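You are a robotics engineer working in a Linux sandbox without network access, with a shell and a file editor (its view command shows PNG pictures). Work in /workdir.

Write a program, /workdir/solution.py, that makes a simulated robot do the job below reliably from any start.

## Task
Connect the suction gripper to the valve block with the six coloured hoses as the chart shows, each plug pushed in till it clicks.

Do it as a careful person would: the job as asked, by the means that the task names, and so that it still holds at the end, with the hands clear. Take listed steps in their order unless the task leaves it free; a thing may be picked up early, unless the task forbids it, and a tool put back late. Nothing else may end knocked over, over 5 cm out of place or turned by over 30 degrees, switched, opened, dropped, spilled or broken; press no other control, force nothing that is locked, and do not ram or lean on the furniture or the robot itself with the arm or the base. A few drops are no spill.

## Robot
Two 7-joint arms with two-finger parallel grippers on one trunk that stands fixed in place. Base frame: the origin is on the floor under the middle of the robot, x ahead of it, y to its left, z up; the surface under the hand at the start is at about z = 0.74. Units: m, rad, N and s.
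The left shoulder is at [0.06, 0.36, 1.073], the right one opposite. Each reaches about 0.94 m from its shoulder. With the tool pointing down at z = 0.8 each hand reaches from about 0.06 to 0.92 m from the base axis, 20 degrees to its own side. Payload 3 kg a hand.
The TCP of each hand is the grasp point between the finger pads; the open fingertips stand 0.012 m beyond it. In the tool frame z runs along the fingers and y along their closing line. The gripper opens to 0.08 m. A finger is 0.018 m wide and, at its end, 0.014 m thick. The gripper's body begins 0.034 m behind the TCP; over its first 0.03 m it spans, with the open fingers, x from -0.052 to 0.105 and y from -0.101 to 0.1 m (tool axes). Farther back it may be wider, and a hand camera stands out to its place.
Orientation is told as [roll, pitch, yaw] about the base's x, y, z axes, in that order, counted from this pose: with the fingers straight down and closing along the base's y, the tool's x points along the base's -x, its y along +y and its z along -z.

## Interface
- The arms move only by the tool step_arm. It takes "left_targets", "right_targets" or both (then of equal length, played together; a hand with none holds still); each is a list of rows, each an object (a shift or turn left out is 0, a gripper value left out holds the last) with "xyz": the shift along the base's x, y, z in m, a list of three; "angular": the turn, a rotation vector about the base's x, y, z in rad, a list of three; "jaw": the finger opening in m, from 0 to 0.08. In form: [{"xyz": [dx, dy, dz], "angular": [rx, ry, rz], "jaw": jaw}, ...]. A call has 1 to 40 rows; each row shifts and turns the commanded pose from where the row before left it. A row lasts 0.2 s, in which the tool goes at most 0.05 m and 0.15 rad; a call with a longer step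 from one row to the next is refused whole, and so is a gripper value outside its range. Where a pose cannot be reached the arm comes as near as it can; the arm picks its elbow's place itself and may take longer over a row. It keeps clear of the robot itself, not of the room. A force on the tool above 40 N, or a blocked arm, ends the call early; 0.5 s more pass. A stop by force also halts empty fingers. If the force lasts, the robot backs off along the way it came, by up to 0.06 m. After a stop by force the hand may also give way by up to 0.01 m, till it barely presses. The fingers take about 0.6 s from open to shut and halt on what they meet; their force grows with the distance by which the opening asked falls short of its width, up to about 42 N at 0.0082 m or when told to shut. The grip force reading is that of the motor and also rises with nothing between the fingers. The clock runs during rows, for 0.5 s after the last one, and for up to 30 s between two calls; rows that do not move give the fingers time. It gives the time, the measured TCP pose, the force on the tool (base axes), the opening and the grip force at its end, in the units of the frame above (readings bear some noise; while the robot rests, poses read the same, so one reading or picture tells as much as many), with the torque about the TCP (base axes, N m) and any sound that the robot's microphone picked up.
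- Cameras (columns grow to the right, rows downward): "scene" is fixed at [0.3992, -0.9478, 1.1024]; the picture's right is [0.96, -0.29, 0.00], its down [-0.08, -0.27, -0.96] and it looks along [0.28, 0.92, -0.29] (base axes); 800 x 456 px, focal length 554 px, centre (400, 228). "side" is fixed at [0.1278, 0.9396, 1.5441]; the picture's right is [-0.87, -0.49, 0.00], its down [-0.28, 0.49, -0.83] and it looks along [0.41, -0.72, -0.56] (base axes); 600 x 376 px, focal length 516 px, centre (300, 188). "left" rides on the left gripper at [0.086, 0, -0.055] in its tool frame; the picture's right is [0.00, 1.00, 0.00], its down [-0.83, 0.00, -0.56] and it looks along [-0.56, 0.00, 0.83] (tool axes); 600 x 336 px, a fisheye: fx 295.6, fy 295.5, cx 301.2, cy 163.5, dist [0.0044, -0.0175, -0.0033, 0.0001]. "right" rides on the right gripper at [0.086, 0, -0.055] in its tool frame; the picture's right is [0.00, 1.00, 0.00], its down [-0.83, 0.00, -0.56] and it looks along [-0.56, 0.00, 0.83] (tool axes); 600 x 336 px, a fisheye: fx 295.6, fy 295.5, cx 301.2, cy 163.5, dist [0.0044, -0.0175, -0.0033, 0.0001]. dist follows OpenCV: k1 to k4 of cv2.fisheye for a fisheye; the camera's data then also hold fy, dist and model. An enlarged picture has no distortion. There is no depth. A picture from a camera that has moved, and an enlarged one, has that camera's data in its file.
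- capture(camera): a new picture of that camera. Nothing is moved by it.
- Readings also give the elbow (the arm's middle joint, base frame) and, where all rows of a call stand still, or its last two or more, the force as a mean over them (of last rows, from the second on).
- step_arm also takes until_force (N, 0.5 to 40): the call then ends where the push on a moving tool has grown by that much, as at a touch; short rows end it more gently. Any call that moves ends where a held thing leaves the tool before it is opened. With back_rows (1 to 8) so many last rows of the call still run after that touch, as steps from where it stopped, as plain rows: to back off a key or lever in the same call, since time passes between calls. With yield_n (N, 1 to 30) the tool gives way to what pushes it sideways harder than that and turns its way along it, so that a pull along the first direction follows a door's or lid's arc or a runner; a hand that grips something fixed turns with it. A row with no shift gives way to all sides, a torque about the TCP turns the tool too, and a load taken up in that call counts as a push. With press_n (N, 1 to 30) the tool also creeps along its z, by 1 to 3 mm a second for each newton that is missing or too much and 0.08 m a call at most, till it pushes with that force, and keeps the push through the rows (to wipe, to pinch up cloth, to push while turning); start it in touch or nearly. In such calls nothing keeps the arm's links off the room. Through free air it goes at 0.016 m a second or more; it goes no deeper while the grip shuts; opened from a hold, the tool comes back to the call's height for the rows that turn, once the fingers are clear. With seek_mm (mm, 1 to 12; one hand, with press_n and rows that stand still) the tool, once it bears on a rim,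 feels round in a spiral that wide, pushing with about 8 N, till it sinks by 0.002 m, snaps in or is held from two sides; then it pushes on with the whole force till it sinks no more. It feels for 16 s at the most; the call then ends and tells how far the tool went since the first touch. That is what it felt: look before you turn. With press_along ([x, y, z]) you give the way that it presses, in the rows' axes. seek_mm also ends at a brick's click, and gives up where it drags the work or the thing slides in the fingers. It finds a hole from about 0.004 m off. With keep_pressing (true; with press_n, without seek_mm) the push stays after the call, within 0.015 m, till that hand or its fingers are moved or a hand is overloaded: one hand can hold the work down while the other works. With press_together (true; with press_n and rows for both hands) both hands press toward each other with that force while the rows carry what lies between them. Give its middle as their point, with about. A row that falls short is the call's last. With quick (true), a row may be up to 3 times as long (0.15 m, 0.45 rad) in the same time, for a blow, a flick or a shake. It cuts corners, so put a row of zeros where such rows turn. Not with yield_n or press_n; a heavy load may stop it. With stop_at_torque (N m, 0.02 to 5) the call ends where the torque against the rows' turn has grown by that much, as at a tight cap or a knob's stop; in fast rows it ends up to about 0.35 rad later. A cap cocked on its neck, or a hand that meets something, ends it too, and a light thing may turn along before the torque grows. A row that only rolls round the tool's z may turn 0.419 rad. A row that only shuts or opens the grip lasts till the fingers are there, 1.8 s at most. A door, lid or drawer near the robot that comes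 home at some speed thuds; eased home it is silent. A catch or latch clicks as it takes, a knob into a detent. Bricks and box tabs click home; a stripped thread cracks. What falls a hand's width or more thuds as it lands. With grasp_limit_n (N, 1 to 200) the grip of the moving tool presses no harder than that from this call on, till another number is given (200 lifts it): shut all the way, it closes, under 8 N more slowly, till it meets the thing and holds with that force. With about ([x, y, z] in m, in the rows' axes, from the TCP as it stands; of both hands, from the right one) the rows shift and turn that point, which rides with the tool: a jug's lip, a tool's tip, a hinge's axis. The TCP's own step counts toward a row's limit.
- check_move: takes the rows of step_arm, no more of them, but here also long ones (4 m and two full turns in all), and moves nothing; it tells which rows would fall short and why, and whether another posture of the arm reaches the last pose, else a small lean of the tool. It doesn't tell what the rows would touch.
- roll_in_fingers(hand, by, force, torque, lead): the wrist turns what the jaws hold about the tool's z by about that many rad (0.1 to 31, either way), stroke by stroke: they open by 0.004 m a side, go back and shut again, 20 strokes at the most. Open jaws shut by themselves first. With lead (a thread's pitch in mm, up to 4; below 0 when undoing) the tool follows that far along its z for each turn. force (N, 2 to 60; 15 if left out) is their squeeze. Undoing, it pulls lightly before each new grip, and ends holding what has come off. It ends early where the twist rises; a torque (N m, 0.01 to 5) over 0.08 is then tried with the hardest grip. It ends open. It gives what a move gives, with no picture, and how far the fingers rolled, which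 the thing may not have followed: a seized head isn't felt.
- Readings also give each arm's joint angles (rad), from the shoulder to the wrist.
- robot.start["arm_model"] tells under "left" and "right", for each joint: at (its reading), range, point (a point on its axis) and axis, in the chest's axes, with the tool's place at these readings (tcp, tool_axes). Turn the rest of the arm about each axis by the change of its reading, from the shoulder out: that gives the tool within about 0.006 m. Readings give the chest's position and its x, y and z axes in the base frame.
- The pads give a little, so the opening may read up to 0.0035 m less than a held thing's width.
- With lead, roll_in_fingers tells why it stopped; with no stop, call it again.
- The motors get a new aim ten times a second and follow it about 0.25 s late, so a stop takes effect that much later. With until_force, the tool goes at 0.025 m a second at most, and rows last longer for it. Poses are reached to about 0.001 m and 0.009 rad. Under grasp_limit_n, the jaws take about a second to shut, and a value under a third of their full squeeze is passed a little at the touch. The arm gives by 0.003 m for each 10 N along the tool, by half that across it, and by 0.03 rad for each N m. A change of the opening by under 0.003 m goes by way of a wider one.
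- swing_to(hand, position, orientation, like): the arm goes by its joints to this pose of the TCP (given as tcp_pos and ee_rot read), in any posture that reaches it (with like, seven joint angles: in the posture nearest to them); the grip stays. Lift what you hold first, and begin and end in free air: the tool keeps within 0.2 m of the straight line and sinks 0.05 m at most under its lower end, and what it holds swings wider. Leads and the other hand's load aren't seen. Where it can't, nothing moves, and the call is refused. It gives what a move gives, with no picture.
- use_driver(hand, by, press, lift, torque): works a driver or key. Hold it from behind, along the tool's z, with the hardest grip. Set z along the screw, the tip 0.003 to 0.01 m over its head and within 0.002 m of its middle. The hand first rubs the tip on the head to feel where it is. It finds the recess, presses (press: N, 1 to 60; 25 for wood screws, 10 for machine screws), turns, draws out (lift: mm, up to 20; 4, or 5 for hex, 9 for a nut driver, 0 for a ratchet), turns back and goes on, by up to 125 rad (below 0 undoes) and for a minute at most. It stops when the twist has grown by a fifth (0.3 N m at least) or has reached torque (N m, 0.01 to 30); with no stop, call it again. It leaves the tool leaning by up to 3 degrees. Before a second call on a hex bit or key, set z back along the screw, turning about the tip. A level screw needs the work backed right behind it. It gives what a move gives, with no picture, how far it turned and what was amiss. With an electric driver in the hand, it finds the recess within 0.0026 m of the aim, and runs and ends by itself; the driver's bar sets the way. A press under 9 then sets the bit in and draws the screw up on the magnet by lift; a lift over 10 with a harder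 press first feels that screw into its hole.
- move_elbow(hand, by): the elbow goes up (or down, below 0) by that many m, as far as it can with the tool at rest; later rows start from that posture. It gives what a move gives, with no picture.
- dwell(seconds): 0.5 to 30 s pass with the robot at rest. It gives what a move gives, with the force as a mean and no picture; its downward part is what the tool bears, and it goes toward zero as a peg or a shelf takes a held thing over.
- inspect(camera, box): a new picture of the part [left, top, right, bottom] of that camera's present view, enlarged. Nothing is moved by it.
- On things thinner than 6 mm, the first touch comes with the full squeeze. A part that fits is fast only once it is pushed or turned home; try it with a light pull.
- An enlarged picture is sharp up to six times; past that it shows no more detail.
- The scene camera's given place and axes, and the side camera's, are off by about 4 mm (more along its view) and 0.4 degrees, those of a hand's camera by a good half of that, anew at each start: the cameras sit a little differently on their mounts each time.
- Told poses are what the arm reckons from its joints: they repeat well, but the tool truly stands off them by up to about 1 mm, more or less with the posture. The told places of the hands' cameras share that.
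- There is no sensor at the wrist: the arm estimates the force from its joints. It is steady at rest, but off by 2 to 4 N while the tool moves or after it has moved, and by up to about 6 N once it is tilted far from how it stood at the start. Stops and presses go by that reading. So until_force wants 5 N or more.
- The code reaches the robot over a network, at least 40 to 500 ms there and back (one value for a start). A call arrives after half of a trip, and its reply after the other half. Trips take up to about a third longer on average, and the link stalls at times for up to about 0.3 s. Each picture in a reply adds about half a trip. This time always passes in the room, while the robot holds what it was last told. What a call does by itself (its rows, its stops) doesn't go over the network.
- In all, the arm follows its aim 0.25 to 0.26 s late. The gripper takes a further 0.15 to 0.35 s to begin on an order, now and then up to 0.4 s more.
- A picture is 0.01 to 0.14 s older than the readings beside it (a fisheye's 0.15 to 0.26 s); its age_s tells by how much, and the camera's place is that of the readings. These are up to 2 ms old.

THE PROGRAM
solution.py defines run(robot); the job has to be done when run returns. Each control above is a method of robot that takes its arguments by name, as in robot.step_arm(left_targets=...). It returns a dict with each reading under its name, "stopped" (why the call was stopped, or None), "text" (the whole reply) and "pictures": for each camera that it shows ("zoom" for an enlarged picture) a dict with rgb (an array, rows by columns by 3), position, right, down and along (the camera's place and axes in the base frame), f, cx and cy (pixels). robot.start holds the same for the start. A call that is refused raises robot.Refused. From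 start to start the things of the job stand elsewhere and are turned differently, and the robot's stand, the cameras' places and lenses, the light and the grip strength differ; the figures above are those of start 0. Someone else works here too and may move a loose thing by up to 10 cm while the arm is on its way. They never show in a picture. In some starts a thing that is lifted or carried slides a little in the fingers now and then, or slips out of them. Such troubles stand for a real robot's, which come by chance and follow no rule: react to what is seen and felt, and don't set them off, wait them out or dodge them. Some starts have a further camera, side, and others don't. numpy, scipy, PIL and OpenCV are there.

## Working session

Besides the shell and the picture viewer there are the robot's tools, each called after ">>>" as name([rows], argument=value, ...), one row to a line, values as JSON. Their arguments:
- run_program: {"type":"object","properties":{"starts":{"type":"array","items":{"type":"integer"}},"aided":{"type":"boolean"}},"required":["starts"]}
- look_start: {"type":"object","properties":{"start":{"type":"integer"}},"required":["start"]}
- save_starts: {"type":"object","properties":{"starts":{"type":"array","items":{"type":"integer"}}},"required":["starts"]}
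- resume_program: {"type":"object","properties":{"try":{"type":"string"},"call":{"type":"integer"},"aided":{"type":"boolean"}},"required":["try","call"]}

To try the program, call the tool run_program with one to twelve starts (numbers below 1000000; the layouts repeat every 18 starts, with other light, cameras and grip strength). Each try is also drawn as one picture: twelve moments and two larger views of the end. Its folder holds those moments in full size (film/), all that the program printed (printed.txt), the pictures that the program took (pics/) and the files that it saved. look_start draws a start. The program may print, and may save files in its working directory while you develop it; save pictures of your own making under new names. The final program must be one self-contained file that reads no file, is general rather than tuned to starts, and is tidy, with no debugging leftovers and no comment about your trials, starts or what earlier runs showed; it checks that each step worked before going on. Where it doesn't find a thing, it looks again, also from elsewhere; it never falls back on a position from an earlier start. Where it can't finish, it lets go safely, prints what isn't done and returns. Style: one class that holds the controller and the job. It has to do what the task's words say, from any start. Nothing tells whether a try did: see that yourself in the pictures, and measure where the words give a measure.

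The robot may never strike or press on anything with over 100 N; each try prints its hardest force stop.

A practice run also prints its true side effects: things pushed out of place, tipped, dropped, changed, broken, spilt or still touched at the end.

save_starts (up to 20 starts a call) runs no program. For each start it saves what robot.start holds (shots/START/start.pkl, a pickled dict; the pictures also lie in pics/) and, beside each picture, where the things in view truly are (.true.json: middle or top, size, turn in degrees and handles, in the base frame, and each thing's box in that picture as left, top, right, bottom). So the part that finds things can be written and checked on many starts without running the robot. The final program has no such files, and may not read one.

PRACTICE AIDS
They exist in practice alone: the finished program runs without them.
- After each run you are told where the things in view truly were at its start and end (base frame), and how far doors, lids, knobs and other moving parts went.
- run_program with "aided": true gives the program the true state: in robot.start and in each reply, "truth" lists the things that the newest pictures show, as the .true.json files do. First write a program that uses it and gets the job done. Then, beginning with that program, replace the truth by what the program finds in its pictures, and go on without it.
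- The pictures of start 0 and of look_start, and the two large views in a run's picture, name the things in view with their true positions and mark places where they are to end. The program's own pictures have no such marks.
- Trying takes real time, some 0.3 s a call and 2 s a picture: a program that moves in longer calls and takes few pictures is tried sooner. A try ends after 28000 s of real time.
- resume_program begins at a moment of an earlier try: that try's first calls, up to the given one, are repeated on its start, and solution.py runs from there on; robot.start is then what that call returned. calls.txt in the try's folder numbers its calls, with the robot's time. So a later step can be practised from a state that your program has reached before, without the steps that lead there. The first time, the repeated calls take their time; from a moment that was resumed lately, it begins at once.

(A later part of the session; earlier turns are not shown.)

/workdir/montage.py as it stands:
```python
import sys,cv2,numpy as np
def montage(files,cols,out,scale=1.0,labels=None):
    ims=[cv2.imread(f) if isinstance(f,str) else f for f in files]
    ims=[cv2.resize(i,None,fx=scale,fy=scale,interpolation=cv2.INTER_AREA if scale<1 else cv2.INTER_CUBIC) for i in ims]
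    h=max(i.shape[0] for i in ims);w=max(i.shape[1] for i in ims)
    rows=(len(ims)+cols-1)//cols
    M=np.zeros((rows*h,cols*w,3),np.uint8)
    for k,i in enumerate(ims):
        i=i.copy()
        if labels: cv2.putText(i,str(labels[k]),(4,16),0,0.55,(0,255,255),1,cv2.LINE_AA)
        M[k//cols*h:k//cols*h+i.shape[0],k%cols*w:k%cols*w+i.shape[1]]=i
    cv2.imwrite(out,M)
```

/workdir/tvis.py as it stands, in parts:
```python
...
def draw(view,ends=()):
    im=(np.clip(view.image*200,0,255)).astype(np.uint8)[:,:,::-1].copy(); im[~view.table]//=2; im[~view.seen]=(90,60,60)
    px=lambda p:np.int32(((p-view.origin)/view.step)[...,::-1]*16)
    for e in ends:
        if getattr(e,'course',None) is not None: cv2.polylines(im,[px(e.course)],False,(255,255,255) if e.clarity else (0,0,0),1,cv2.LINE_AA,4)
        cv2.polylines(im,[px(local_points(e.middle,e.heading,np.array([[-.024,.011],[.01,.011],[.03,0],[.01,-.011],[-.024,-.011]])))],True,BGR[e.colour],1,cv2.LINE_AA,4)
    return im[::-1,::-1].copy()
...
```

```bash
        for pose in [ready] if ready is not None else carrying_poses(site, hand, spot.place, spot.heading, spot.jaw):
            grip = Record(**vars(spot), colour=end.colour, pose=pose, ready=ready is not None)
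            grip.cost += (0.0 if grip.ready else 1.0 + abs(pose[4])) + 1.5 * sum(
                colour == end.colour and np.linalg.norm(place - spot.place) < 0.02 for colour, place in site.misses)
            grips.append(grip)
    return sorted(grips, key=lambda grip: grip.cost)


NO_GRIP = 4.0


def choose_grips(site, view, ends, busy):
    """The best grips on these ends, by hand, beside the busy hands' poses; and what they cost."""
    choices = [[(hand, grip) for grip in find_grips(site, hand, view, end)[:60:2]] + [(hand, None)]
               for hand, end in ends.items()]

    def cost(pairs):
        return sum(grip.cost if grip else NO_GRIP for _, grip in pairs)

    for pairs in sorted(itertools.product(*choices), key=cost):
        grips = {hand: grip for hand, grip in pairs if grip}
        spanned = sum(grip.slack for grip in grips.values())
        if spanned < HOSE_LENGTH - 0.26 * (len(grips) - 1) and hands_apart({**busy, **{h: g.pose for h, g in grips.items()}}):
            return grips, cost(pairs)
    return {}, 2 * NO_GRIP


def free_spots(site, hand, view, grip):
    """Places and headings for a plug that is to be taken anew, the roomiest and handiest first."""
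    others = np.max([layer for name, layer in view.layers.items() if name not in (grip.colour, "brass")], 0)
    taken = cv2.morphologyEx((others > 0.55).astype(np.uint8), cv2.MORPH_OPEN, np.ones((2, 2), np.uint8)) > 0
    room, inland = (ndimage.distance_transform_edt(free) * view.step for free in (~taken & view.seen, view.table))
    places = lattice((site.face - 0.24, site.face + 0.02), (site.middle - 0.62, site.middle + 0.62), step=0.02)
    need = 0.035 + 0.12 * grip.slack
    spots = []
    for turn in np.radians([90, 65, 115, 35, 0]):
        heading = SIDE[hand] * turn
        along = local_points(places, heading, lattice((-0.04, 0.02), (0, 0), step=0.02))
        outward = SIDE[hand] * (places[:, 1] - site.middle)
        scores = (3 * np.minimum(look_up(view, room, along).min(1) / need, 1) - 0.3 * abs(turn - np.pi / 2)
                  - np.abs(outward - 0.46) - 2 * np.abs(places[:, 0] - site.face + 0.14))
        inside = look_up(view, inland, along).min(1) > need + 0.015
        spots += [(score, place, heading) for score, place in zip(scores[inside], places[inside])]
    return [spot[1:] for spot in sorted(spots, key=lambda spot: -spot[0])]


def laying_path(hand, grip, place, heading):
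    """Waypoints that let a plug down at a place and lay its hose straight behind it, up to the fingers."""
    yaw = grip.pose[3] + heading - wrap(grip.heading, SIDE[hand] * np.pi / 2)
    back = -ahead(heading) * grip.slack
    foot = np.array([*place, grip.pose[2]])
    arc = [foot + back * np.cos(angle) + UP * (grip.slack * np.sin(angle) + 0.02) for angle in (0.9, 0.6, 0.3, 0.0)]
    top = [*arc[0][:2], max(TRAVEL_HEIGHT, TABLE + min(grip.slack + 0.04, 0.32))]
    return [make_pose(point, yaw, grip.pose[4]) for point in [top, *arc]]


def following_path(site, hand, grip, path, span):
    """Waypoints for a hand that holds the same hose, span along it from the hand that goes by path."""
    side = SIDE[hand]
    yaw = grip.pose[3] + side * np.pi / 2 - wrap(grip.heading, side * np.pi / 2)
    x = np.clip(path[-1][0], site.face - 0.2, site.face - 0.14)
    return [make_pose([x, pose[1] + side * max(0.85 * span, 0.29), max(pose[2], TABLE + 0.08)], yaw, grip.pose[4])
            for pose in path]


def plan_laying(site, hand, view, held, anchored):
    """The paths by which a hand lays its plug at a free place where it can take it anew, or None."""
    grip, other = held[hand], OTHER[hand]
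    rest = HOSE_LENGTH + 2 * PLUG_HALF - grip.slack
    tether = port_places(site.rows[other])[site.ports[other][grip.colour]] if anchored else None
    for place, heading in free_spots(site, hand, view, grip):
        paths = {hand: laying_path(hand, grip, place, heading)}
        if anchored and max(np.linalg.norm(pose[:3] - tether) for pose in paths[hand]) > rest - 0.1:
            continue
        if held[other]:
            paths[other] = following_path(site, other, held[other], paths[hand], rest - held[other].slack)
        if (ready_pose(site, hand, grip.colour, place, heading, margin=0.012 + 0.08 * grip.slack) is not None
                and all(possible(site, name, pose) for name, path in paths.items() for pose in path)
                and hands_apart({name: path[-1] for name, path in paths.items()})):
            return paths
    return None


E
cat > src/d_job.py <<'E'
# ---------------------------------------------------------------------------- the job

class Setback(Exception):
    """A step that did not work out; the job goes on from what is then seen."""


class HoseJob:
    def __init__(self, robot):
        self.robot = robot
        self.reply = robot.start
        self.heard = ""
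        self.pose = {hand: np.zeros(5) for hand in HANDS}
        self.axes = {}
        for hand in HANDS:
            self.take_reading(hand)
        chest, chest_axes = np.array(self.reply["chest position"]), np.array(self.reply["chest axes"])
        shoulders = {hand: chest + self.reply["arm_model"][hand]["point"][0] @ chest_axes for hand in HANDS}
        self.site = Record(shoulders=shoulders, rows={}, ports={}, solids=[], misses=[], face=0.78, middle=0.0)
        self.camera_error = {hand: np.zeros(3) for hand in HANDS}
        self.held = {hand: None for hand in HANDS}
        self.seated = set()
        self.failures = dict.fromkeys(COLOURS, 0)
        self.table_view = None

    # ------------------------------------------------------------------------ moving

    def take_reading(self, hand):
        """Counts further moves of a hand from its measured pose."""
        self.axes[hand] = Rotation.from_euler("xyz", self.reply[hand + "_ee_rot"]).as_matrix() @ TOOL_DOWN
        across, along = self.axes[hand][:, 1], self.axes[hand][:, 2]
        yaw = wrap(bearing(across) - np.pi / 2, self.pose[hand][3])
        self.pose[hand] = make_pose(self.reply[hand + "_tcp_pos"], yaw, np.arctan2(along @ ahead(yaw), -along[2]))

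    def row_to(self, hand, pose, jaw):
        axes = tool_axes(pose)
        row = {"xyz": (pose - self.pose[hand])[:3].tolist(),
               "angular": Rotation.from_matrix(axes @ self.axes[hand].T).as_rotvec().tolist()}
        self.pose[hand], self.axes[hand] = pose, axes
        return row if jaw is None else {**row, "jaw": float(jaw)}

    def step(self, rows, **options):
        """Sends rows to the hands; tells whether the call was stopped. Raises if a hand lost its hold."""
        self.reply = self.robot.step_arm(**{hand + "_targets": rows[hand] for hand in rows}, **options)
        self.heard = " ".join(line for line in self.reply["text"].splitlines() if line.startswith("heard"))
        for hand in rows:
            if self.reply["stopped"] or np.linalg.norm(self.pose[hand][:3] - self.reply[hand + "_tcp_pos"]) > 0.012:
                self.take_reading(hand)
        for hand, grip in self.held.items():
            if grip and self.reply[hand + "_width"] < 0.6 * grip.width:
                self.held[hand] = None
                raise Setback(f"the {grip.colour} hose slipped from the {hand} hand")
        return bool(self.reply["stopped"])

    def follow(self, paths, pace=0.035, jaws=None, **options):
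        """Leads hands through their waypoints together, pace m a row; tells whether a touch ended it."""
        tracks = {hand: [self.pose[hand]] for hand in paths}
        for leg in zip(*paths.values()):
            spans = np.array([pose - track[-1] for pose, track in zip(leg, tracks.values())])
            count = int(np.ceil(max(np.linalg.norm(spans[:, :3], axis=1).max() / pace,
                                    np.linalg.norm(spans[:, 3:], axis=1).max() / 0.11)))
            for pose, track in zip(leg, tracks.values()):
                track += [*np.linspace(track[-1], pose, count + 1)[1:], pose]
        for first in range(1, min(map(len, tracks.values())), 40):
            rows = {hand: [self.row_to(hand, pose, (jaws or {}).get(hand)) for pose in track[first:first + 40]]
                    for hand, track in tracks.items()}
            if self.step(rows, **options):
                if "until_force" not in options:
                    raise Setback("a move was stopped: " + self.reply["stopped"])
                return True
        return False

    def go(self, hand, *path, jaw=None, **options):
        return self.follow({hand: path}, jaws={hand: jaw}, **options)

    def go_exactly(self, hand, pose, **options):
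        """Goes to a pose in free air and makes up for what the readings then show to be missing."""
        self.go(hand, pose, **options)
        self.take_reading(hand)
        if np.linalg.norm((self.pose[hand] - pose)[:3]) > 0.001 or np.abs(self.pose[hand] - pose)[3:].max() > 0.015:
            self.go(hand, pose)
        self.pose[hand], self.axes[hand] = pose, tool_axes(pose)

    def set_jaw(self, hand, jaw):
        self.step({hand: [{"jaw": float(jaw)}]})

    def travel(self, targets, **options):
        """Moves hands to these poses over the blocks; an empty hand that is in the way steps aside."""
        for hand in set(HANDS) - set(targets):
            if not self.held[hand] and not hands_apart({**self.pose, **targets}):
                targets = {**targets, hand: self.beside(hand, self.survey_pose(hand), targets[OTHER[hand]])}
        paths = {}
        for hand, target in targets.items():
            start, end = (at_height(pose, max(pose[2], TRAVEL_HEIGHT)) for pose in (self.pose[hand], target))
            midway = (start + end) / 2
            if any(gap_to(hand_points(pose), self.site.solids) < 0.01 for pose in np.linspace(start, end, 8)):
                midway[0] = min(midway[0], self.site.face - 0.2)
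            paths[hand] = [start, midway, end, target]
        self.follow(paths, **options)

    def beside(self, hand, pose, other):
        """The pose, moved outward till it is clear of the other hand."""
        while not hands_apart({hand: pose, OTHER[hand]: other}):
            pose = shifted(pose, [0, 0.02 * SIDE[hand], 0])
        return drawn_in(self.site, hand, pose)

    # ------------------------------------------------------------------------ looking

    def look(self, hand, box=None):
        """A picture from a hand's camera, or an enlarged part of it, with the outlines of both hands."""
        reply = self.robot.inspect(camera=hand, box=box) if box else self.robot.capture(camera=hand)
        picture = dict(reply["pictures"]["zoom" if box else hand])
        picture["position"] = picture["position"] + self.camera_error[hand]
        outlines = {name: [carried(self.pose[name], part) for part in hand_parts(round(self.reply[name + "_width"], 3))]
                    for name in HANDS}
        picture["hands"] = outlines[hand][:2] + outlines[OTHER[hand]]
        return picture

    def survey_pose(self, hand, view=0):
        """Poses to look at the table from: the front, the ends of the blocks, and nearer the blocks."""
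        back, out, yaw, tilt = [(0.274, 0.25, 0.0, 0.0), (-0.04, 0.36, -1.9, -0.1), (0.15, 0.42, 0.0, -0.2)][view % 3]
        site, side = self.site, SIDE[hand]
        return drawn_in(site, hand, make_pose([site.face - back, site.middle + side * out, SURVEY_HEIGHT], side * yaw, tilt))

    def look_from(self, poses):
        """A picture from each of these hands, with its fingers open and out of the way."""
        for hand in list(poses):
            if self.held[OTHER[hand]]:
                poses[hand] = self.beside(hand, poses[hand], self.pose[OTHER[hand]])
        self.travel(poses, jaws=dict.fromkeys(poses, 0.08))
        return {hand: self.look(hand) for hand in poses}

    def map_of(self, pictures, x_span, y_span, step, height=TABLE + PLUG_RADIUS):
        return top_view(pictures, x_span, y_span, step, [box_corners(box) for box in self.site.solids], height)

    def survey(self, hands, views=(0,)):
        """A map of the table, from the cameras of these hands."""
        pictures = [picture for view in views
                    for picture in self.look_from({hand: self.survey_pose(hand, view) for hand in hands}).values()]
        face, middle = self.site.face, self.site.middle
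        return self.map_of(pictures, (face - 0.38, face + 0.2), (middle - 0.75, middle + 0.75), 0.0015)

    def port_view(self, hand):
        row = self.site.rows[hand]
        return make_pose(np.array([*row[:2], TRAVEL_HEIGHT]) - 0.06 * ahead(row[2]), row[2], 0.2)

    def find_blocks(self):
        """Finds the port rows, and which of the two blocks is the black suction gripper."""
        site, pictures = self.site, {hand: [self.reply["pictures"][hand]] for hand in HANDS}
        site.solids = [make_box(np.zeros(3), np.eye(3), (0.0, 2.0), (-1.0, 1.0), (0.0, TABLE))]
        for back, out in (0.27, 0.25), (0.2, 0.17), (0.32, 0.35):
            far = self.look_from({hand: make_pose([site.face - back, SIDE[hand] * out, SURVEY_HEIGHT]) for hand in HANDS})
            site.rows = {hand: spot_ports(far[hand], (0.66, 0.95), sorted((0.0, SIDE[hand] * 0.45))) for hand in HANDS}
            if site.rows["left"][1] - site.rows["right"][1] < 0.28:
                continue
            near = self.look_from({hand: self.port_view(hand) for hand in HANDS})
            fits = {}
            for hand in HANDS:
                pictures[hand] += [far[hand], near[hand]]
                error = camera_error(pictures[hand])
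                near[hand]["position"] = near[hand]["position"] + error @ camera_axes(near[hand])
                fits[hand] = (*fit_ports(near[hand], site.rows[hand]), error)
            if min(score for _, score, _ in fits.values()) > 0.3:
                break
        else:
            raise Setback("the two rows of ports were not found")
        for hand in HANDS:
            site.rows[hand], _, self.camera_error[hand] = fits[hand]
        site.solids = [box for row in site.rows.values() for box in block_solids(row)]
        site.face = min(row[0] for row in site.rows.values())
        site.middle = np.mean([row[1] for row in site.rows.values()])
        return min(HANDS, key=lambda hand: block_shade(near[hand], site.rows[hand]))

    def read_chart(self, suction):
        """Reads which two ports each hose joins; suction is the hand on the lettered block's side."""
        site = self.site
        spans = (site.face, site.face + 0.28), (site.middle - 0.36, site.middle + 0.36)
        for back, rise, aside in (0.15, 0.0, 0.0), (0.08, 0.03, 0.05), (0.2, 0.06, -0.06), (0.1, 0.06, -0.1):
            poses = {hand: make_pose([site.face - back, site.middle + SIDE[hand] * 0.17, SURVEY_HEIGHT + rise], 0, 0.4)
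                     for hand in HANDS}
            chart = max((find_chart(picture, *spans) for picture in self.look_from(poses).values()), key=lambda fit: fit[2])[0]
            column = chart_points(chart, LETTER_COLUMN, BAR_HEIGHTS)
            y = column[:, 1].mean() + aside
            hand = "left" if y > 0 else "right"
            pose = make_pose([min(site.face - back, column[-1, 0] - 0.25), y, SURVEY_HEIGHT + rise], 0, 0.4)
            picture = self.look_from({hand: drawn_in(site, hand, pose)})[hand]
            chart, colours, clarity = find_chart(picture, chart[0] + np.array([-0.03, 0.03]), chart[1] + np.array([-0.04, 0.04]))
            middle = project(picture, chart_points(chart, LETTER_COLUMN, BAR_HEIGHTS)).mean(0)
            left, top = np.clip(middle - 80, 0, np.array(picture["rgb"].shape[1::-1]) - 161).astype(int).tolist()
            letters, lead = read_letters(self.look(hand, [left, top, left + 160, top + 160]), chart)
            if clarity > 0.3 and lead > 0.08:
                site.solids.append(chart_solid(chart))
                site.ports = {OTHER[suction]: dict(zip(colours, range(6))), suction: dict(zip(colours, letters))}
                return
        raise Setback("the chart could not be read")

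    def loose_ends(self, view, colour):
        """The ends of a hose that are neither held nor plugged in, each by the hand that is to take it."""
        hands = [hand for hand in HANDS if not self.held[hand] and (colour, hand) not in self.seated]
        ends = find_ends(view, colour)
        if len(hands) == 1:
            if not ends and (colour, OTHER[hands[0]]) in self.seated:
                ends = [self.end_from_port(view, colour, OTHER[hands[0]])]
            return dict(zip(hands, ends))
        if len(ends) == 1:
            ends.append(far_end(colour, ends[0].course))
        return dict(zip(hands, sorted(ends, key=lambda end: -end.place[1])))

    def end_from_port(self, view, colour, hand):
        """The far end of a hose, followed from the port in which it is plugged."""
        row = self.site.rows[hand]
        start = port_places(row)[self.site.ports[hand][colour]] - 0.03 * ahead(row[2])
        return far_end(colour, trace_hose(view, colour, start[:2], row[2] + np.pi, HOSE_LENGTH))

    def look_closely(self, hand, grip):
        """The grip as it is best taken, by a picture from just above it; None if there is none near."""
        height = TABLE + grip.radius
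        view = self.map_of([self.look(hand)], *(grip.place[:, None] + [-0.075, 0.075]), 0.0006, height)
        if grip.radius == PLUG_RADIUS:
            plugs = [plug for plug in find_plugs(view, grip.colour) if np.linalg.norm(plug.middle - grip.place) < 0.04]
            end = hose_end(view, grip.colour, plugs[0], 0.05) if plugs else None
        else:
            end = stretch_near(view, grip.colour, grip.place, grip.heading, grip.slack)
        grips = [near for near in (find_grips(self.site, hand, view, end) if end else [])
                 if abs(near.pose[3] - grip.pose[3]) < 0.8 and near.cost < grip.cost + 2.0
                 and hands_apart({**self.pose, hand: near.pose})]
        return grips[0] if grips else None

    # ------------------------------------------------------------------------ handling

    def take(self, grips):
        """Takes these grips, without lifting; a hand that fails stays empty."""
        self.travel({hand: shifted(grip.pose, UP * HOVER) for hand, grip in grips.items()},
                    jaws={hand: grip.jaw for hand, grip in grips.items()})
        for hand, planned in grips.items():
            grip = self.look_closely(hand, planned)
            if not grip or not self.close_on(hand, grip):
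                self.site.misses.append((planned.colour, planned.place))

    def close_on(self, hand, grip):
        """Comes down round a plug or hose and shuts the fingers; tells whether they hold just that."""
        self.go(hand, shifted(grip.pose, UP * 0.04), jaw=grip.jaw)
        self.go_exactly(hand, shifted(grip.pose, UP * 0.02), pace=0.02)
        self.go(hand, grip.pose, pace=0.002, until_force=8)
        if self.reply[hand + "_tcp_pos"][2] < grip.pose[2] + 0.003:
            self.set_jaw(hand, 0.0)
            grip.width = self.reply[hand + "_width"]
            if -0.004 < grip.width - 2 * grip.radius < 0.0003:
                grip.pose[2] = self.reply[hand + "_tcp_pos"][2]
                self.held[hand] = grip
                return True
            self.set_jaw(hand, grip.jaw)
        self.go(hand, shifted(self.pose[hand], UP * HOVER))
        return False

    def let_go(self, hand):
        grip, self.held[hand] = self.held[hand], None
        self.set_jaw(hand, 2 * grip.radius + 0.01)
        self.go(hand, at_height(self.pose[hand], TRAVEL_HEIGHT))

    def lifting_paths(self, hands):
        """Waypoints that lift a hose straight up over the blocks, and then toward the robot."""
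        raised = {hand: at_height(self.pose[hand], max(self.pose[hand][2], TRAVEL_HEIGHT)) for hand in hands}
        back = [min(0.0, self.site.face - 0.15 - min(pose[0] for pose in raised.values())), 0, 0]
        return {hand: [pose, shifted(pose, back)] for hand, pose in raised.items()}

    def lay_out(self, hand, afresh=False):
        """Lays the hand's end of the hose at a free place; afresh, after lifting all of the hose."""
        site, grip = self.site, self.held[hand]
        anchored = (grip.colour, OTHER[hand]) in self.seated
        laying = plan_laying(site, hand, self.table_view, self.held, anchored)
        if not laying:
            return self.lay_down(hand)
        paths = self.lifting_paths(laying)
        if afresh and not anchored and len(laying) == 1:
            height = TABLE + HOSE_LENGTH + 0.02 - grip.slack
            over = make_pose([site.face - 0.18, site.middle, height], laying[hand][0][3], grip.pose[4])
            paths[hand][1:] = [drawn_in(site, hand, at_height(shifted(paths[hand][0], [0, SIDE[hand] * 0.1, 0]), height)),
                               drawn_in(site, hand, over), drawn_in(site, hand, at_height(over, height - 0.1))]
        if len(laying) == 1:
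            self.make_way(OTHER[hand])
        self.follow({name: paths[name] + laying[name] for name in laying}, pace=0.025)
        self.go(hand, at_height(self.pose[hand], grip.pose[2] + 0.003), pace=0.003, until_force=8)
        self.let_go(hand)

    def lay_down(self, hand):
        """Lays the hose down below the hand, or as near as there is room."""
        place = self.held[hand].pose.copy()
        place[[0, 1, 3]] = max(self.pose[hand][0], self.site.face - 0.2), *self.pose[hand][[1, 3]]
        place = drawn_in(self.site, hand, shifted(place, UP * 0.003))
        self.travel({hand: shifted(place, UP * 0.03)}, pace=0.025)
        self.go(hand, place, pace=0.003, until_force=8)
        self.let_go(hand)

    def make_way(self, hand):
        self.travel({hand: drawn_in(self.site, hand, shifted(self.survey_pose(hand), [0, SIDE[hand] * 0.2, 0]))})

    def put_down(self):
        """Empties the hands over the table."""
        for hand in HANDS * 3:
            try:
                if self.held[hand] and self.held[OTHER[hand]]:
                    self.lay_down(hand)
                elif self.held[hand]:
                    self.lay_out(hand)
            except Setback:
                continue
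        for hand in HANDS:
            if self.held[hand]:
                self.let_go(hand)

    def carry_to_ports(self, colour):
        """Brings the held plugs in front of their ports, high enough to clear the other plugs."""
        site, hands = self.site, [hand for hand in HANDS if self.held[hand]]
        before = {hand: at_height(shifted(seat_pose(site, hand, colour, self.held[hand].pose),
                                          -STANDOFF * ahead(site.rows[hand][2])), TRAVEL_HEIGHT - 0.04) for hand in hands}
        paths = self.lifting_paths(hands)
        if len(hands) == 2:
            before["right"] = self.beside("right", before["right"], before["left"])
            for hand in hands:
                drawn = make_pose([site.face - 0.24, site.middle + SIDE[hand] * 0.28, TRAVEL_HEIGHT + 0.03],
                                  SIDE[hand] * np.pi / 2, self.pose[hand][4])
                paths[hand][1:] = [drawn]
        else:
            self.make_way(OTHER[hands[0]])
        for hand in hands:
            paths[hand] += [shifted(before[hand], [-0.03, 0, 0.04]), before[hand]]
        self.follow(paths, pace=0.025)

    def push_in(self, hand, colour):
        """Pushes the held plug into its port till it clicks, feeling for the hole if need be; lets go."""
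        seat = seat_pose(self.site, hand, colour, self.held[hand].pose)
        along = ahead(seat[3])
        before = shifted(seat, -STANDOFF * along)
        self.go(hand, at_height(before, self.pose[hand][2]), shifted(before, UP * 0.02), pace=0.025)
        for seek in (0, 6, 11):
            self.go_exactly(hand, before, pace=0.012)
            if seek:
                self.go(hand, shifted(seat, 0.004 * along), pace=0.002, until_force=6)
                clicked = "snap" in self.heard
                if not clicked:
                    self.step({hand: [{}] * 3}, press_n=20, seek_mm=seek, press_along=along.tolist())
                    self.take_reading(hand)
            else:
                clicked = False
                self.go(hand, shifted(seat, 0.012 * along), pace=0.002, until_force=17)
            if clicked or "snap" in self.heard:
                self.seated.add((colour, hand))
                return self.let_go(hand)
            self.go(hand, shifted(self.pose[hand], -((self.pose[hand] - before)[:3] @ along) * along), pace=0.01)
        raise Setback(f"the {colour} plug in the {hand} hand did not click")

    def connect(self, colour, ends):
        """Gets each loose plug of a hose into a hand, and pushes them in."""
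        site, view = self.site, self.table_view
        behind = any((end.course[:, 0] > site.face + 0.07).mean() > 0.5 for end in ends.values())
        idle = 0
        for _ in range(8):
            busy = {hand: self.pose[hand] for hand in HANDS if self.held[hand]}
            grips, _ = choose_grips(site, view, ends, busy)
            if behind:
                grips = dict(sorted(grips.items(), key=lambda pair: pair[1].cost)[:1])
            if grips:
                self.take(grips)
            holding = [hand for hand in HANDS if self.held[hand]]
            unready = [hand for hand in holding if not self.held[hand].ready or behind]
            empty = [hand for hand in HANDS if hand not in holding and (colour, hand) not in self.seated]
            if unready:
                hand = min(unready, key=lambda hand: self.held[hand].slack)
                self.lay_out(hand, afresh=behind)
                empty, behind = [name for name in HANDS if name in empty or name == hand], False
            elif not empty:
                self.carry_to_ports(colour)
                for hand in holding:
                    self.push_in(hand, colour)
                    if self.held[OTHER[hand]]:
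                        self.make_way(hand)
                return
            elif not grips:
                idle += 1
                if idle > 1 or not holding:
                    break
            view = self.survey(empty, views=(0, 2) if idle else (0,))
            ends = self.loose_ends(view, colour)
        for hand in HANDS:
            if self.held[hand] and not self.held[OTHER[hand]]:
                self.lay_out(hand, afresh=True)
        raise Setback(f"the plugs of the {colour} hose could not be got at")

    # ------------------------------------------------------------------------ the whole

    def unfinished(self):
        return [colour for colour in COLOURS if any((colour, hand) not in self.seated for hand in HANDS)]

    def next_hose(self):
        """The hose to do next, and its loose ends: one that lies on top and near the blocks."""
        for views in (0,), (0, 1), (0, 2):
            self.table_view = view = self.survey(HANDS, views)
            found = {colour: self.loose_ends(view, colour) for colour in self.unfinished()}
            costs = {}
            for colour, ends in found.items():
                grips, cost = choose_grips(self.site, view, ends, {})
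                if grips:
                    first = max(ends.values(), key=lambda end: end.trust)
                    costs[colour] = (0.3 * cost + 2.0 * len(lying_on(view, first) & set(found))
                                     + 1.5 * self.failures[colour] + 30 * (self.site.face - np.median(first.course[:, 0])))
            if costs and (all(found.values()) or len(views) > 1):
                colour = min(costs, key=costs.get)
                return colour, found[colour]
        raise Setback("no loose hose was found that can be taken")

    def check_ports(self):
        """Looks at all ports, and takes those off the list that don't show their plug pushed home."""
        pictures = self.look_from({hand: self.port_view(hand) for hand in HANDS})
        for hand, picture in pictures.items():
            shown = port_colours(picture, self.site.rows[hand], 0.018)
            self.seated -= {(colour, hand) for colour, port in self.site.ports[hand].items() if shown[colour][port] < 0.3}

    def run(self):
        try:
            self.read_chart(self.find_blocks())
        except Setback as setback:
            return print(f"No hose is connected: {setback}.")
        setbacks = 0
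        while self.unfinished() and setbacks < 14:
            colour = None
            try:
                colour, ends = self.next_hose()
                self.connect(colour, ends)
                if not self.unfinished():
                    self.check_ports()
            except Setback as setback:
                print(f"Trying again: {setback}.")
                setbacks += 1 if colour else 5
                if colour:
                    self.failures[colour] += 1
                self.put_down()
        self.travel({hand: self.survey_pose(hand) for hand in HANDS})
        left = self.unfinished()
        print("Not connected: " + ", ".join(left) + "." if left else "All six hoses are connected.")


def run(robot):
    HoseJob(robot).run()
E
python - <<'E'
s=open('/workdir/src/d_job.py').read()
s=s.replace('''picture["position"] + self.camera_error[hand]''','''picture["position"] + self.camera_error[hand] @ self.camera_axes(hand)''')
s=s.replace('''    def look(self, hand, box=None):''','''    def camera_axes(self, hand):
        return CAMERA_AXES @ self.axes[hand].T

    def look(self, hand, box=None):''')
open('/workdir/src/d_job.py','w').write(s)
s=open('/workdir/src/a_geom.py').read()
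s=s.replace('''TOOL_DOWN = ''','''CAMERA_AXES = np.array([[0.0, 1.0, 0.0], [-0.83, 0.0, -0.56], [-0.56, 0.0, 0.83]])  # in the tool frame
TOOL_DOWN = ''')
open('/workdir/src/a_geom.py','w').write(s)
E
cat > src/z_dev.py <<'E'


# ===== development logging (not part of the final program)
import time as _t, pickle as _pk, traceback as _tb
np.set_printoptions(precision=4, suppress=True, linewidth=200)
_LOG = open("log.txt", "w"); _T0 = _t.time(); _N = [0]; _J = [None]
_BGR = dict(red=(0,0,255),orange=(0,140,255),yellow=(0,255,255),green=(0,255,0),blue=(255,80,0),black=(255,0,255))
def _log(*a):
    print("%6.1f" % _J[0].reply["clock"], *a, file=_LOG, flush=True)
def _g(g):
    return None if g is None else "%s %s %s d=%.3f jaw=%.3f c=%.2f" % (g.colour, "READY" if g.ready else "plug" if g.radius > .005 else "hose", g.pose.round(3), g.slack, g.jaw, g.cost)
def _draw(view, ends=(), grips=(), name="map"):
    im = (np.clip(view.image*200, 0, 255)).astype(np.uint8)[:, :, ::-1].copy(); im[~view.table] //= 2; im[~view.seen] = (90, 60, 60)
    px = lambda p: np.int32(((p-view.origin)/view.step)[..., ::-1]*16)
    for e in ends:
        for q in px(e.course[::2]): cv2.circle(im, tuple(map(int, q)), 10, (255, 255, 255), -1, cv2.LINE_AA, 4)
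        if e.plug: cv2.polylines(im, [px(local_points(e.plug.middle, e.plug.heading, np.array([[-.024,.011],[.01,.011],[.03,0],[.01,-.011],[-.024,-.011]])))], True, _BGR[e.colour], 1, cv2.LINE_AA, 4)
    for g in grips:
        for s in (1, -1):
            cv2.polylines(im, [px(local_points(g.pose[:2], g.pose[3], np.array([[-.009,g.jaw/2],[.009,g.jaw/2],[.009,g.jaw/2+.014],[-.009,g.jaw/2+.014]])*[1,s]))], True, (255,255,0), 1, cv2.LINE_AA, 4)
    _N[0] += 1; f = "m%03d_%s.jpg" % (_N[0], name); cv2.imwrite(f, im[::-1, ::-1], [1, 92]); return f
def _wrap(owner, name, before=None, after=None):
    f = owner[name] if isinstance(owner, dict) else getattr(owner, name)
    def w(*a, **k):
        if before: before(*a, **k)
        try: r = f(*a, **k)
        except Setback as e:
            _log("  !!", name, e); raise
        if after: after(r, *a, **k)
        return r
    owner.__setitem__(name, w) if isinstance(owner, dict) else setattr(owner, name, w)
_C = [0]
class _Robot:
    def __init__(s, r): s.r = r; s.start = r.start; s.Refused = r.Refused
    def __getattr__(s, n):
        def f(**k):
            _C[0] += 1; r = getattr(s.r, n)(**k)
            if n == "step_arm":
                for h in HANDS:
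                    if h + "_targets" in k:
                        print("%6.1f     #%d %s n=%d" % (r["clock"], _C[0], h[0], len(k[h+"_targets"])), {a: b for a, b in k.items() if "targets" not in a and a != "press_along"} or "", r[h+"_tcp_pos"], r[h+"_ee_rot"], "err", (1e3*(r[h+"_tcp_pos"]-_J[0].pose[h][:3])).round(1), "F", r[h+"_force"], "w", r[h+"_width"], file=_LOG)
                x = [l[:110] for l in r["text"].split("\n") if not l.startswith(("left", "right", "chest", "clock", "stops so far"))]
                if x: print("           ", x, file=_LOG)
            return r
        return f
_V = [None, None]
def _fg(r, site, hand, view, end): _V[:] = view, end
_wrap(globals(), "find_grips", after=_fg)
def _mv(r, *a, **k): _V[:] = r, None
_wrap(HoseJob, "map_of", after=_mv)
_wrap(HoseJob, "find_blocks", after=lambda r, s: _log("blocks", s.site.rows, r, s.camera_error))
_wrap(globals(), "fit_ports", after=lambda r, *a: _log("fit_ports", r))
_wrap(globals(), "read_letters", after=lambda r, *a: _log("letters", r, a[1]))
_wrap(HoseJob, "read_chart", after=lambda r, s, _: _log("chart", s.site.ports))
_F = {}
def _le(r, s, view, colour):
    _F[colour] = r; _log("  ends", colour, {h[0]: (e.place.round(3), round(float(e.trust), 2)) for h, e in r.items()})
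    if any(s.held.values()) or view is not s.table_view: _log("   ", _draw(view, r.values()))
_wrap(HoseJob, "loose_ends", after=_le)
_wrap(HoseJob, "next_hose", before=lambda s: _F.clear(), after=lambda r, s: _log("NEXT", r[0], "call", _C[0], _draw(s.table_view, [e for x in _F.values() for e in x.values()], choose_grips(s.site, s.table_view, r[1], {})[0].values(), "next")))
_wrap(HoseJob, "take", before=lambda s, g: _log("take", {h[0]: _g(x) for h, x in g.items()}))
_wrap(HoseJob, "look_closely", after=lambda r, s, h, g: _log("close", h[0], _g(r), _V[1] and _V[1].plug and round(_V[1].plug.clarity, 2), _draw(_V[0], [_V[1]] if _V[1] else [], [r] if r else [], "close")))
_wrap(HoseJob, "close_on", after=lambda r, s, h, g: _log("gripped" if r else "MISSED", h[0], getattr(g, "width", None)))
_wrap(globals(), "plan_laying", after=lambda r, *a: _log("laying", r and {h[0]: p[-1].round(3) for h, p in r.items()}))
for _n in ("lay_out", "lay_down", "put_down", "carry_to_ports", "check_ports"):
    _wrap(HoseJob, _n, before=lambda s, *a, _n=_n, **k: _log(_n, *a, k or ""))
_wrap(HoseJob, "push_in", before=lambda s, h, c: _log("push_in", h[0], c, "seat", seat_pose(s.site, h, c, s.held[h].pose)))
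_wrap(globals(), "port_colours", after=lambda r, *a: _log("port_colours", {c: v.round(2) for c, v in r.items()}))
def run(robot):
    job = HoseJob(_Robot(robot)); _J[0] = job
    try: job.run()
    finally:
        _log("END wall %.0f" % (_t.time() - _T0)); print("clock", job.reply["clock"], "wall %.0f" % (_t.time() - _T0))
E
cat > build.sh <<'E'
#!/bin/bash
cd /workdir; cat src/a_geom.py src/b_vision.py src/c_plan.py src/d_job.py > solution.py
[ "$1" = dev ] && cat src/z_dev.py >> solution.py
python -m pyflakes solution.py 2>/dev/null || python -m py_compile solution.py
E
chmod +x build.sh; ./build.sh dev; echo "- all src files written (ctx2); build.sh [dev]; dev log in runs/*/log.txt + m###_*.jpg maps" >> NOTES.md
cat > tplan.py <<'E'
import sys,time,pickle
exec(open('src/a_geom.py').read()+open('src/b_vision.py').read()+open('src/c_plan.py').read())
import dev
np.set_printoptions(precision=3,suppress=True)
for s in map(int,sys.argv[1:]):
    P={h:dev.pics(f'runs/005_start{s}',h) for h in HANDS}
    rows={h:fit_ports(P[h][2],spot_ports(P[h][1],(0.66,0.95),sorted((0,SIDE[h]*0.45))))[0] for h in HANDS}
    chart=find_chart(P['right'][3],(0.8,1.05),(-0.4,0.3))[0]
    site=Record(shoulders={h:np.array([.06,.36*SIDE[h],1.073]) for h in HANDS},rows=rows,misses=[],face=min(r[0] for r in rows.values()),middle=np.mean([r[1] for r in rows.values()]),
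      solids=[b for r in rows.values() for b in block_solids(r)]+[chart_solid(chart)],ports={'left':dict(zip('blue red yellow green black orange'.split(),range(6))),'right':dict(zip('blue red yellow green black orange'.split(),[2,0,4,1,5,3]))})
    for h,y in zip(HANDS,(.25,-.27)): P[h][1]['hands']=[carried(make_pose([.54,y,1.03],0,-.1),q) for q in hand_parts(0.08)[:2]]
    view=top_view([P[h][1] for h in HANDS],(site.face-.38,site.face+.2),(site.middle-.75,site.middle+.75),.0015,[box_corners(b) for b in site.solids])
    for c in COLOURS:
        t=time.time(); ends=find_ends(view,c); tr=[round(e.trust,2) for e in ends]
        if len(ends)==1: ends.append(far_end(c,ends[0].course))
        ends=dict(zip(HANDS,sorted(ends,key=lambda e:-e.place[1])))
        g,cost=choose_grips(site,view,ends,{}); t1=time.time()
        msg=''
        un=[h for h in g if not g[h].ready]
        if un:
            h=min(un,key=lambda h:g[h].slack); p=plan_laying(site,h,view,{k:g.get(k) for k in HANDS},False); msg=p and {k[0]:v[-1][[0,1,3]] for k,v in p.items()}
        print(s,c[:3],tr,lying_on(view,ends['left']) if ends else '',{h[0]:('R' if x.ready else 'd%.2f'%x.slack,round(float(x.cost),1)) for h,x in g.items()},msg,'%.1f %.1f'%(t1-t,time.time()-t1))
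E
python tplan.py 0 1 2 4 | sed 's/np.float[0-9]*//g; s/array//g'
```

```text
0 red [(2.53), (2.5)] set() {'l': ('R', 0.0), 'r': ('d0.04', 1.2)} {'r': ([ 0.574, -0.408, -1.571]), 'l': ([0.574, 0.083, 1.571])} 0.4 0.1
0 ora [(2.55), (2.53)] {'green'} {'l': ('R', 0.0), 'r': ('d0.22', 1.9)} {'r': ([ 0.594, -0.208, -1.571]), 'l': ([0.594, 0.13 , 1.571])} 0.4 0.2
0 yel [(2.43), (2.36)] set() {'l': ('d0.29', 2.2)} {'l': ([0.634, 0.163, 1.571])} 0.5 0.0
0 gre [(2.48), (2.43)] set() {'l': ('R', 0.5), 'r': ('R', 0.0)}  0.4 0.0
0 blu [(2.54), (2.4)] set() {'l': ('d0.07', 1.4)} {'l': ([0.634, 0.359, 1.571])} 0.4 0.0
0 bla [(2.48), (2.43)] set() {'l': ('d0.23', 1.9)} {'l': ([0.634, 0.223, 1.571])} 0.8 0.0
1 red [(2.52), (2.46)] set() {'l': ('R', 0.0), 'r': ('R', 0.0)}  0.4 0.0
1 ora [(2.56), (2.5)] set() {'l': ('R', 0.0), 'r': ('d0.12', 1.5)} {'r': ([ 0.516,  0.237, -0.611]), 'l': ([0.574, 0.662, 1.571])} 0.4 0.5
1 yel [(2.47), (2.14)] {'black', 'blue'} {'l': ('d0.01', 1.0)} {'l': ([0.614, 0.301, 1.571])} 0.8 0.0
1 gre [(2.45), (2.3)] set() {'l': ('R', 0.0), 'r': ('R', 0.0)}  0.4 0.0
1 blu [(2.37), (2.26)] set() {'r': ('d0.17', 1.7)} {'r': ([ 0.634, -0.484, -1.571])} 0.6 0.0
1 bla [(2.32), (1.96)] {'red', 'orange'} {'l': ('d0.01', 1.0), 'r': ('R', 0.1)} {'l': ([ 0.614,  0.301, -1.571]), 'r': ([ 0.614, -0.218, -1.571])} 0.7 0.0
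2 red [(2.55), (2.53)] set() {'l': ('R', 0.0), 'r': ('d0.17', 2.0)} {'r': ([ 0.615, -0.278, -1.571]), 'l': ([0.615, 0.1  , 1.571])} 0.4 0.2
2 ora [(2.47), (1.93)] {'green', 'blue', 'red'} {'l': ('R', 0.0)}  0.4 0.0
2 yel [(2.36), (2.24)] {'orange'} {'l': ('R', 0.0), 'r': ('d0.16', 1.6)} {'r': ([ 0.615, -0.296, -1.571]), 'l': ([0.615, 0.098, 1.571])} 0.6 0.2
2 gre [(2.52), (2.48)] set() {'l': ('d0.14', 1.6), 'r': ('R', 0.0)} {'l': ([0.635, 0.331, 1.571]), 'r': ([ 0.635, -0.079, -1.571])} 0.5 0.0
2 blu [(2.42), (1.79)] {'black', 'green'} {'l': ('d0.20', 1.8), 'r': ('d0.01', 1.2)} {'r': ([ 0.635, -0.364, -1.571]), 'l': ([ 0.635, -0.006,  1.571])} 0.4 0.1
2 bla [(2.72), (2.26)] {'orange'} {'r': ('d0.01', 1.2)} {'r': ([ 0.635, -0.504,  1.571])} 0.5 0.0
4 red [(2.52), (2.45)] set() {'l': ('R', 0.0), 'r': ('d0.04', 1.2)} {'r': ([ 0.592, -0.427, -1.571]), 'l': ([0.592, 0.064, 1.571])} 0.4 0.1
4 ora [(2.56), (2.25)] {'green', 'yellow'} {'l': ('R', 0.0), 'r': ('d0.12', 1.5)} {'r': ([ 0.572, -0.309,  1.571]), 'l': ([0.572, 0.115, 1.571])} 0.4 0.1
4 yel [(2.52), (2.43)] {'black'} {'l': ('d0.01', 1.2), 'r': ('d0.19', 2.1)} {'l': ([0.712, 0.343, 1.571]), 'r': ([ 0.632, -0.02 , -1.571])} 0.6 0.1
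4 gre [(2.5), (2.38)] set() {'l': ('d0.07', 1.3), 'r': ('R', 0.0)} {'l': ([0.632, 0.386, 1.571]), 'r': ([ 0.632, -0.085, -1.571])} 0.4 0.0
4 blu [(2.51), (2.05)] {'black'} {'l': ('d0.17', 2.2), 'r': ('d0.01', 1.0)} {'r': ([ 0.652, -0.301,  1.571]), 'l': ([0.632, 0.078, 1.571])} 0.5 0.1
4 bla [(2.53), (2.44)] set() {'l': ('R', 0.0)}  0.7 0.0
```

```bash
cd /workdir; cat >> tplan.py <<'E'
    from tvis import draw
    im=draw(view); im2=im.copy(); im2[(view.things>.55)[::-1,::-1]]=(255,0,255); ims=globals().get('ims',[])+[im,im2]
from montage import montage
montage(ims,2,'v/a.png',1.0)
E
python tplan.py 0 1 >/dev/null
```

```text
(no output)
```

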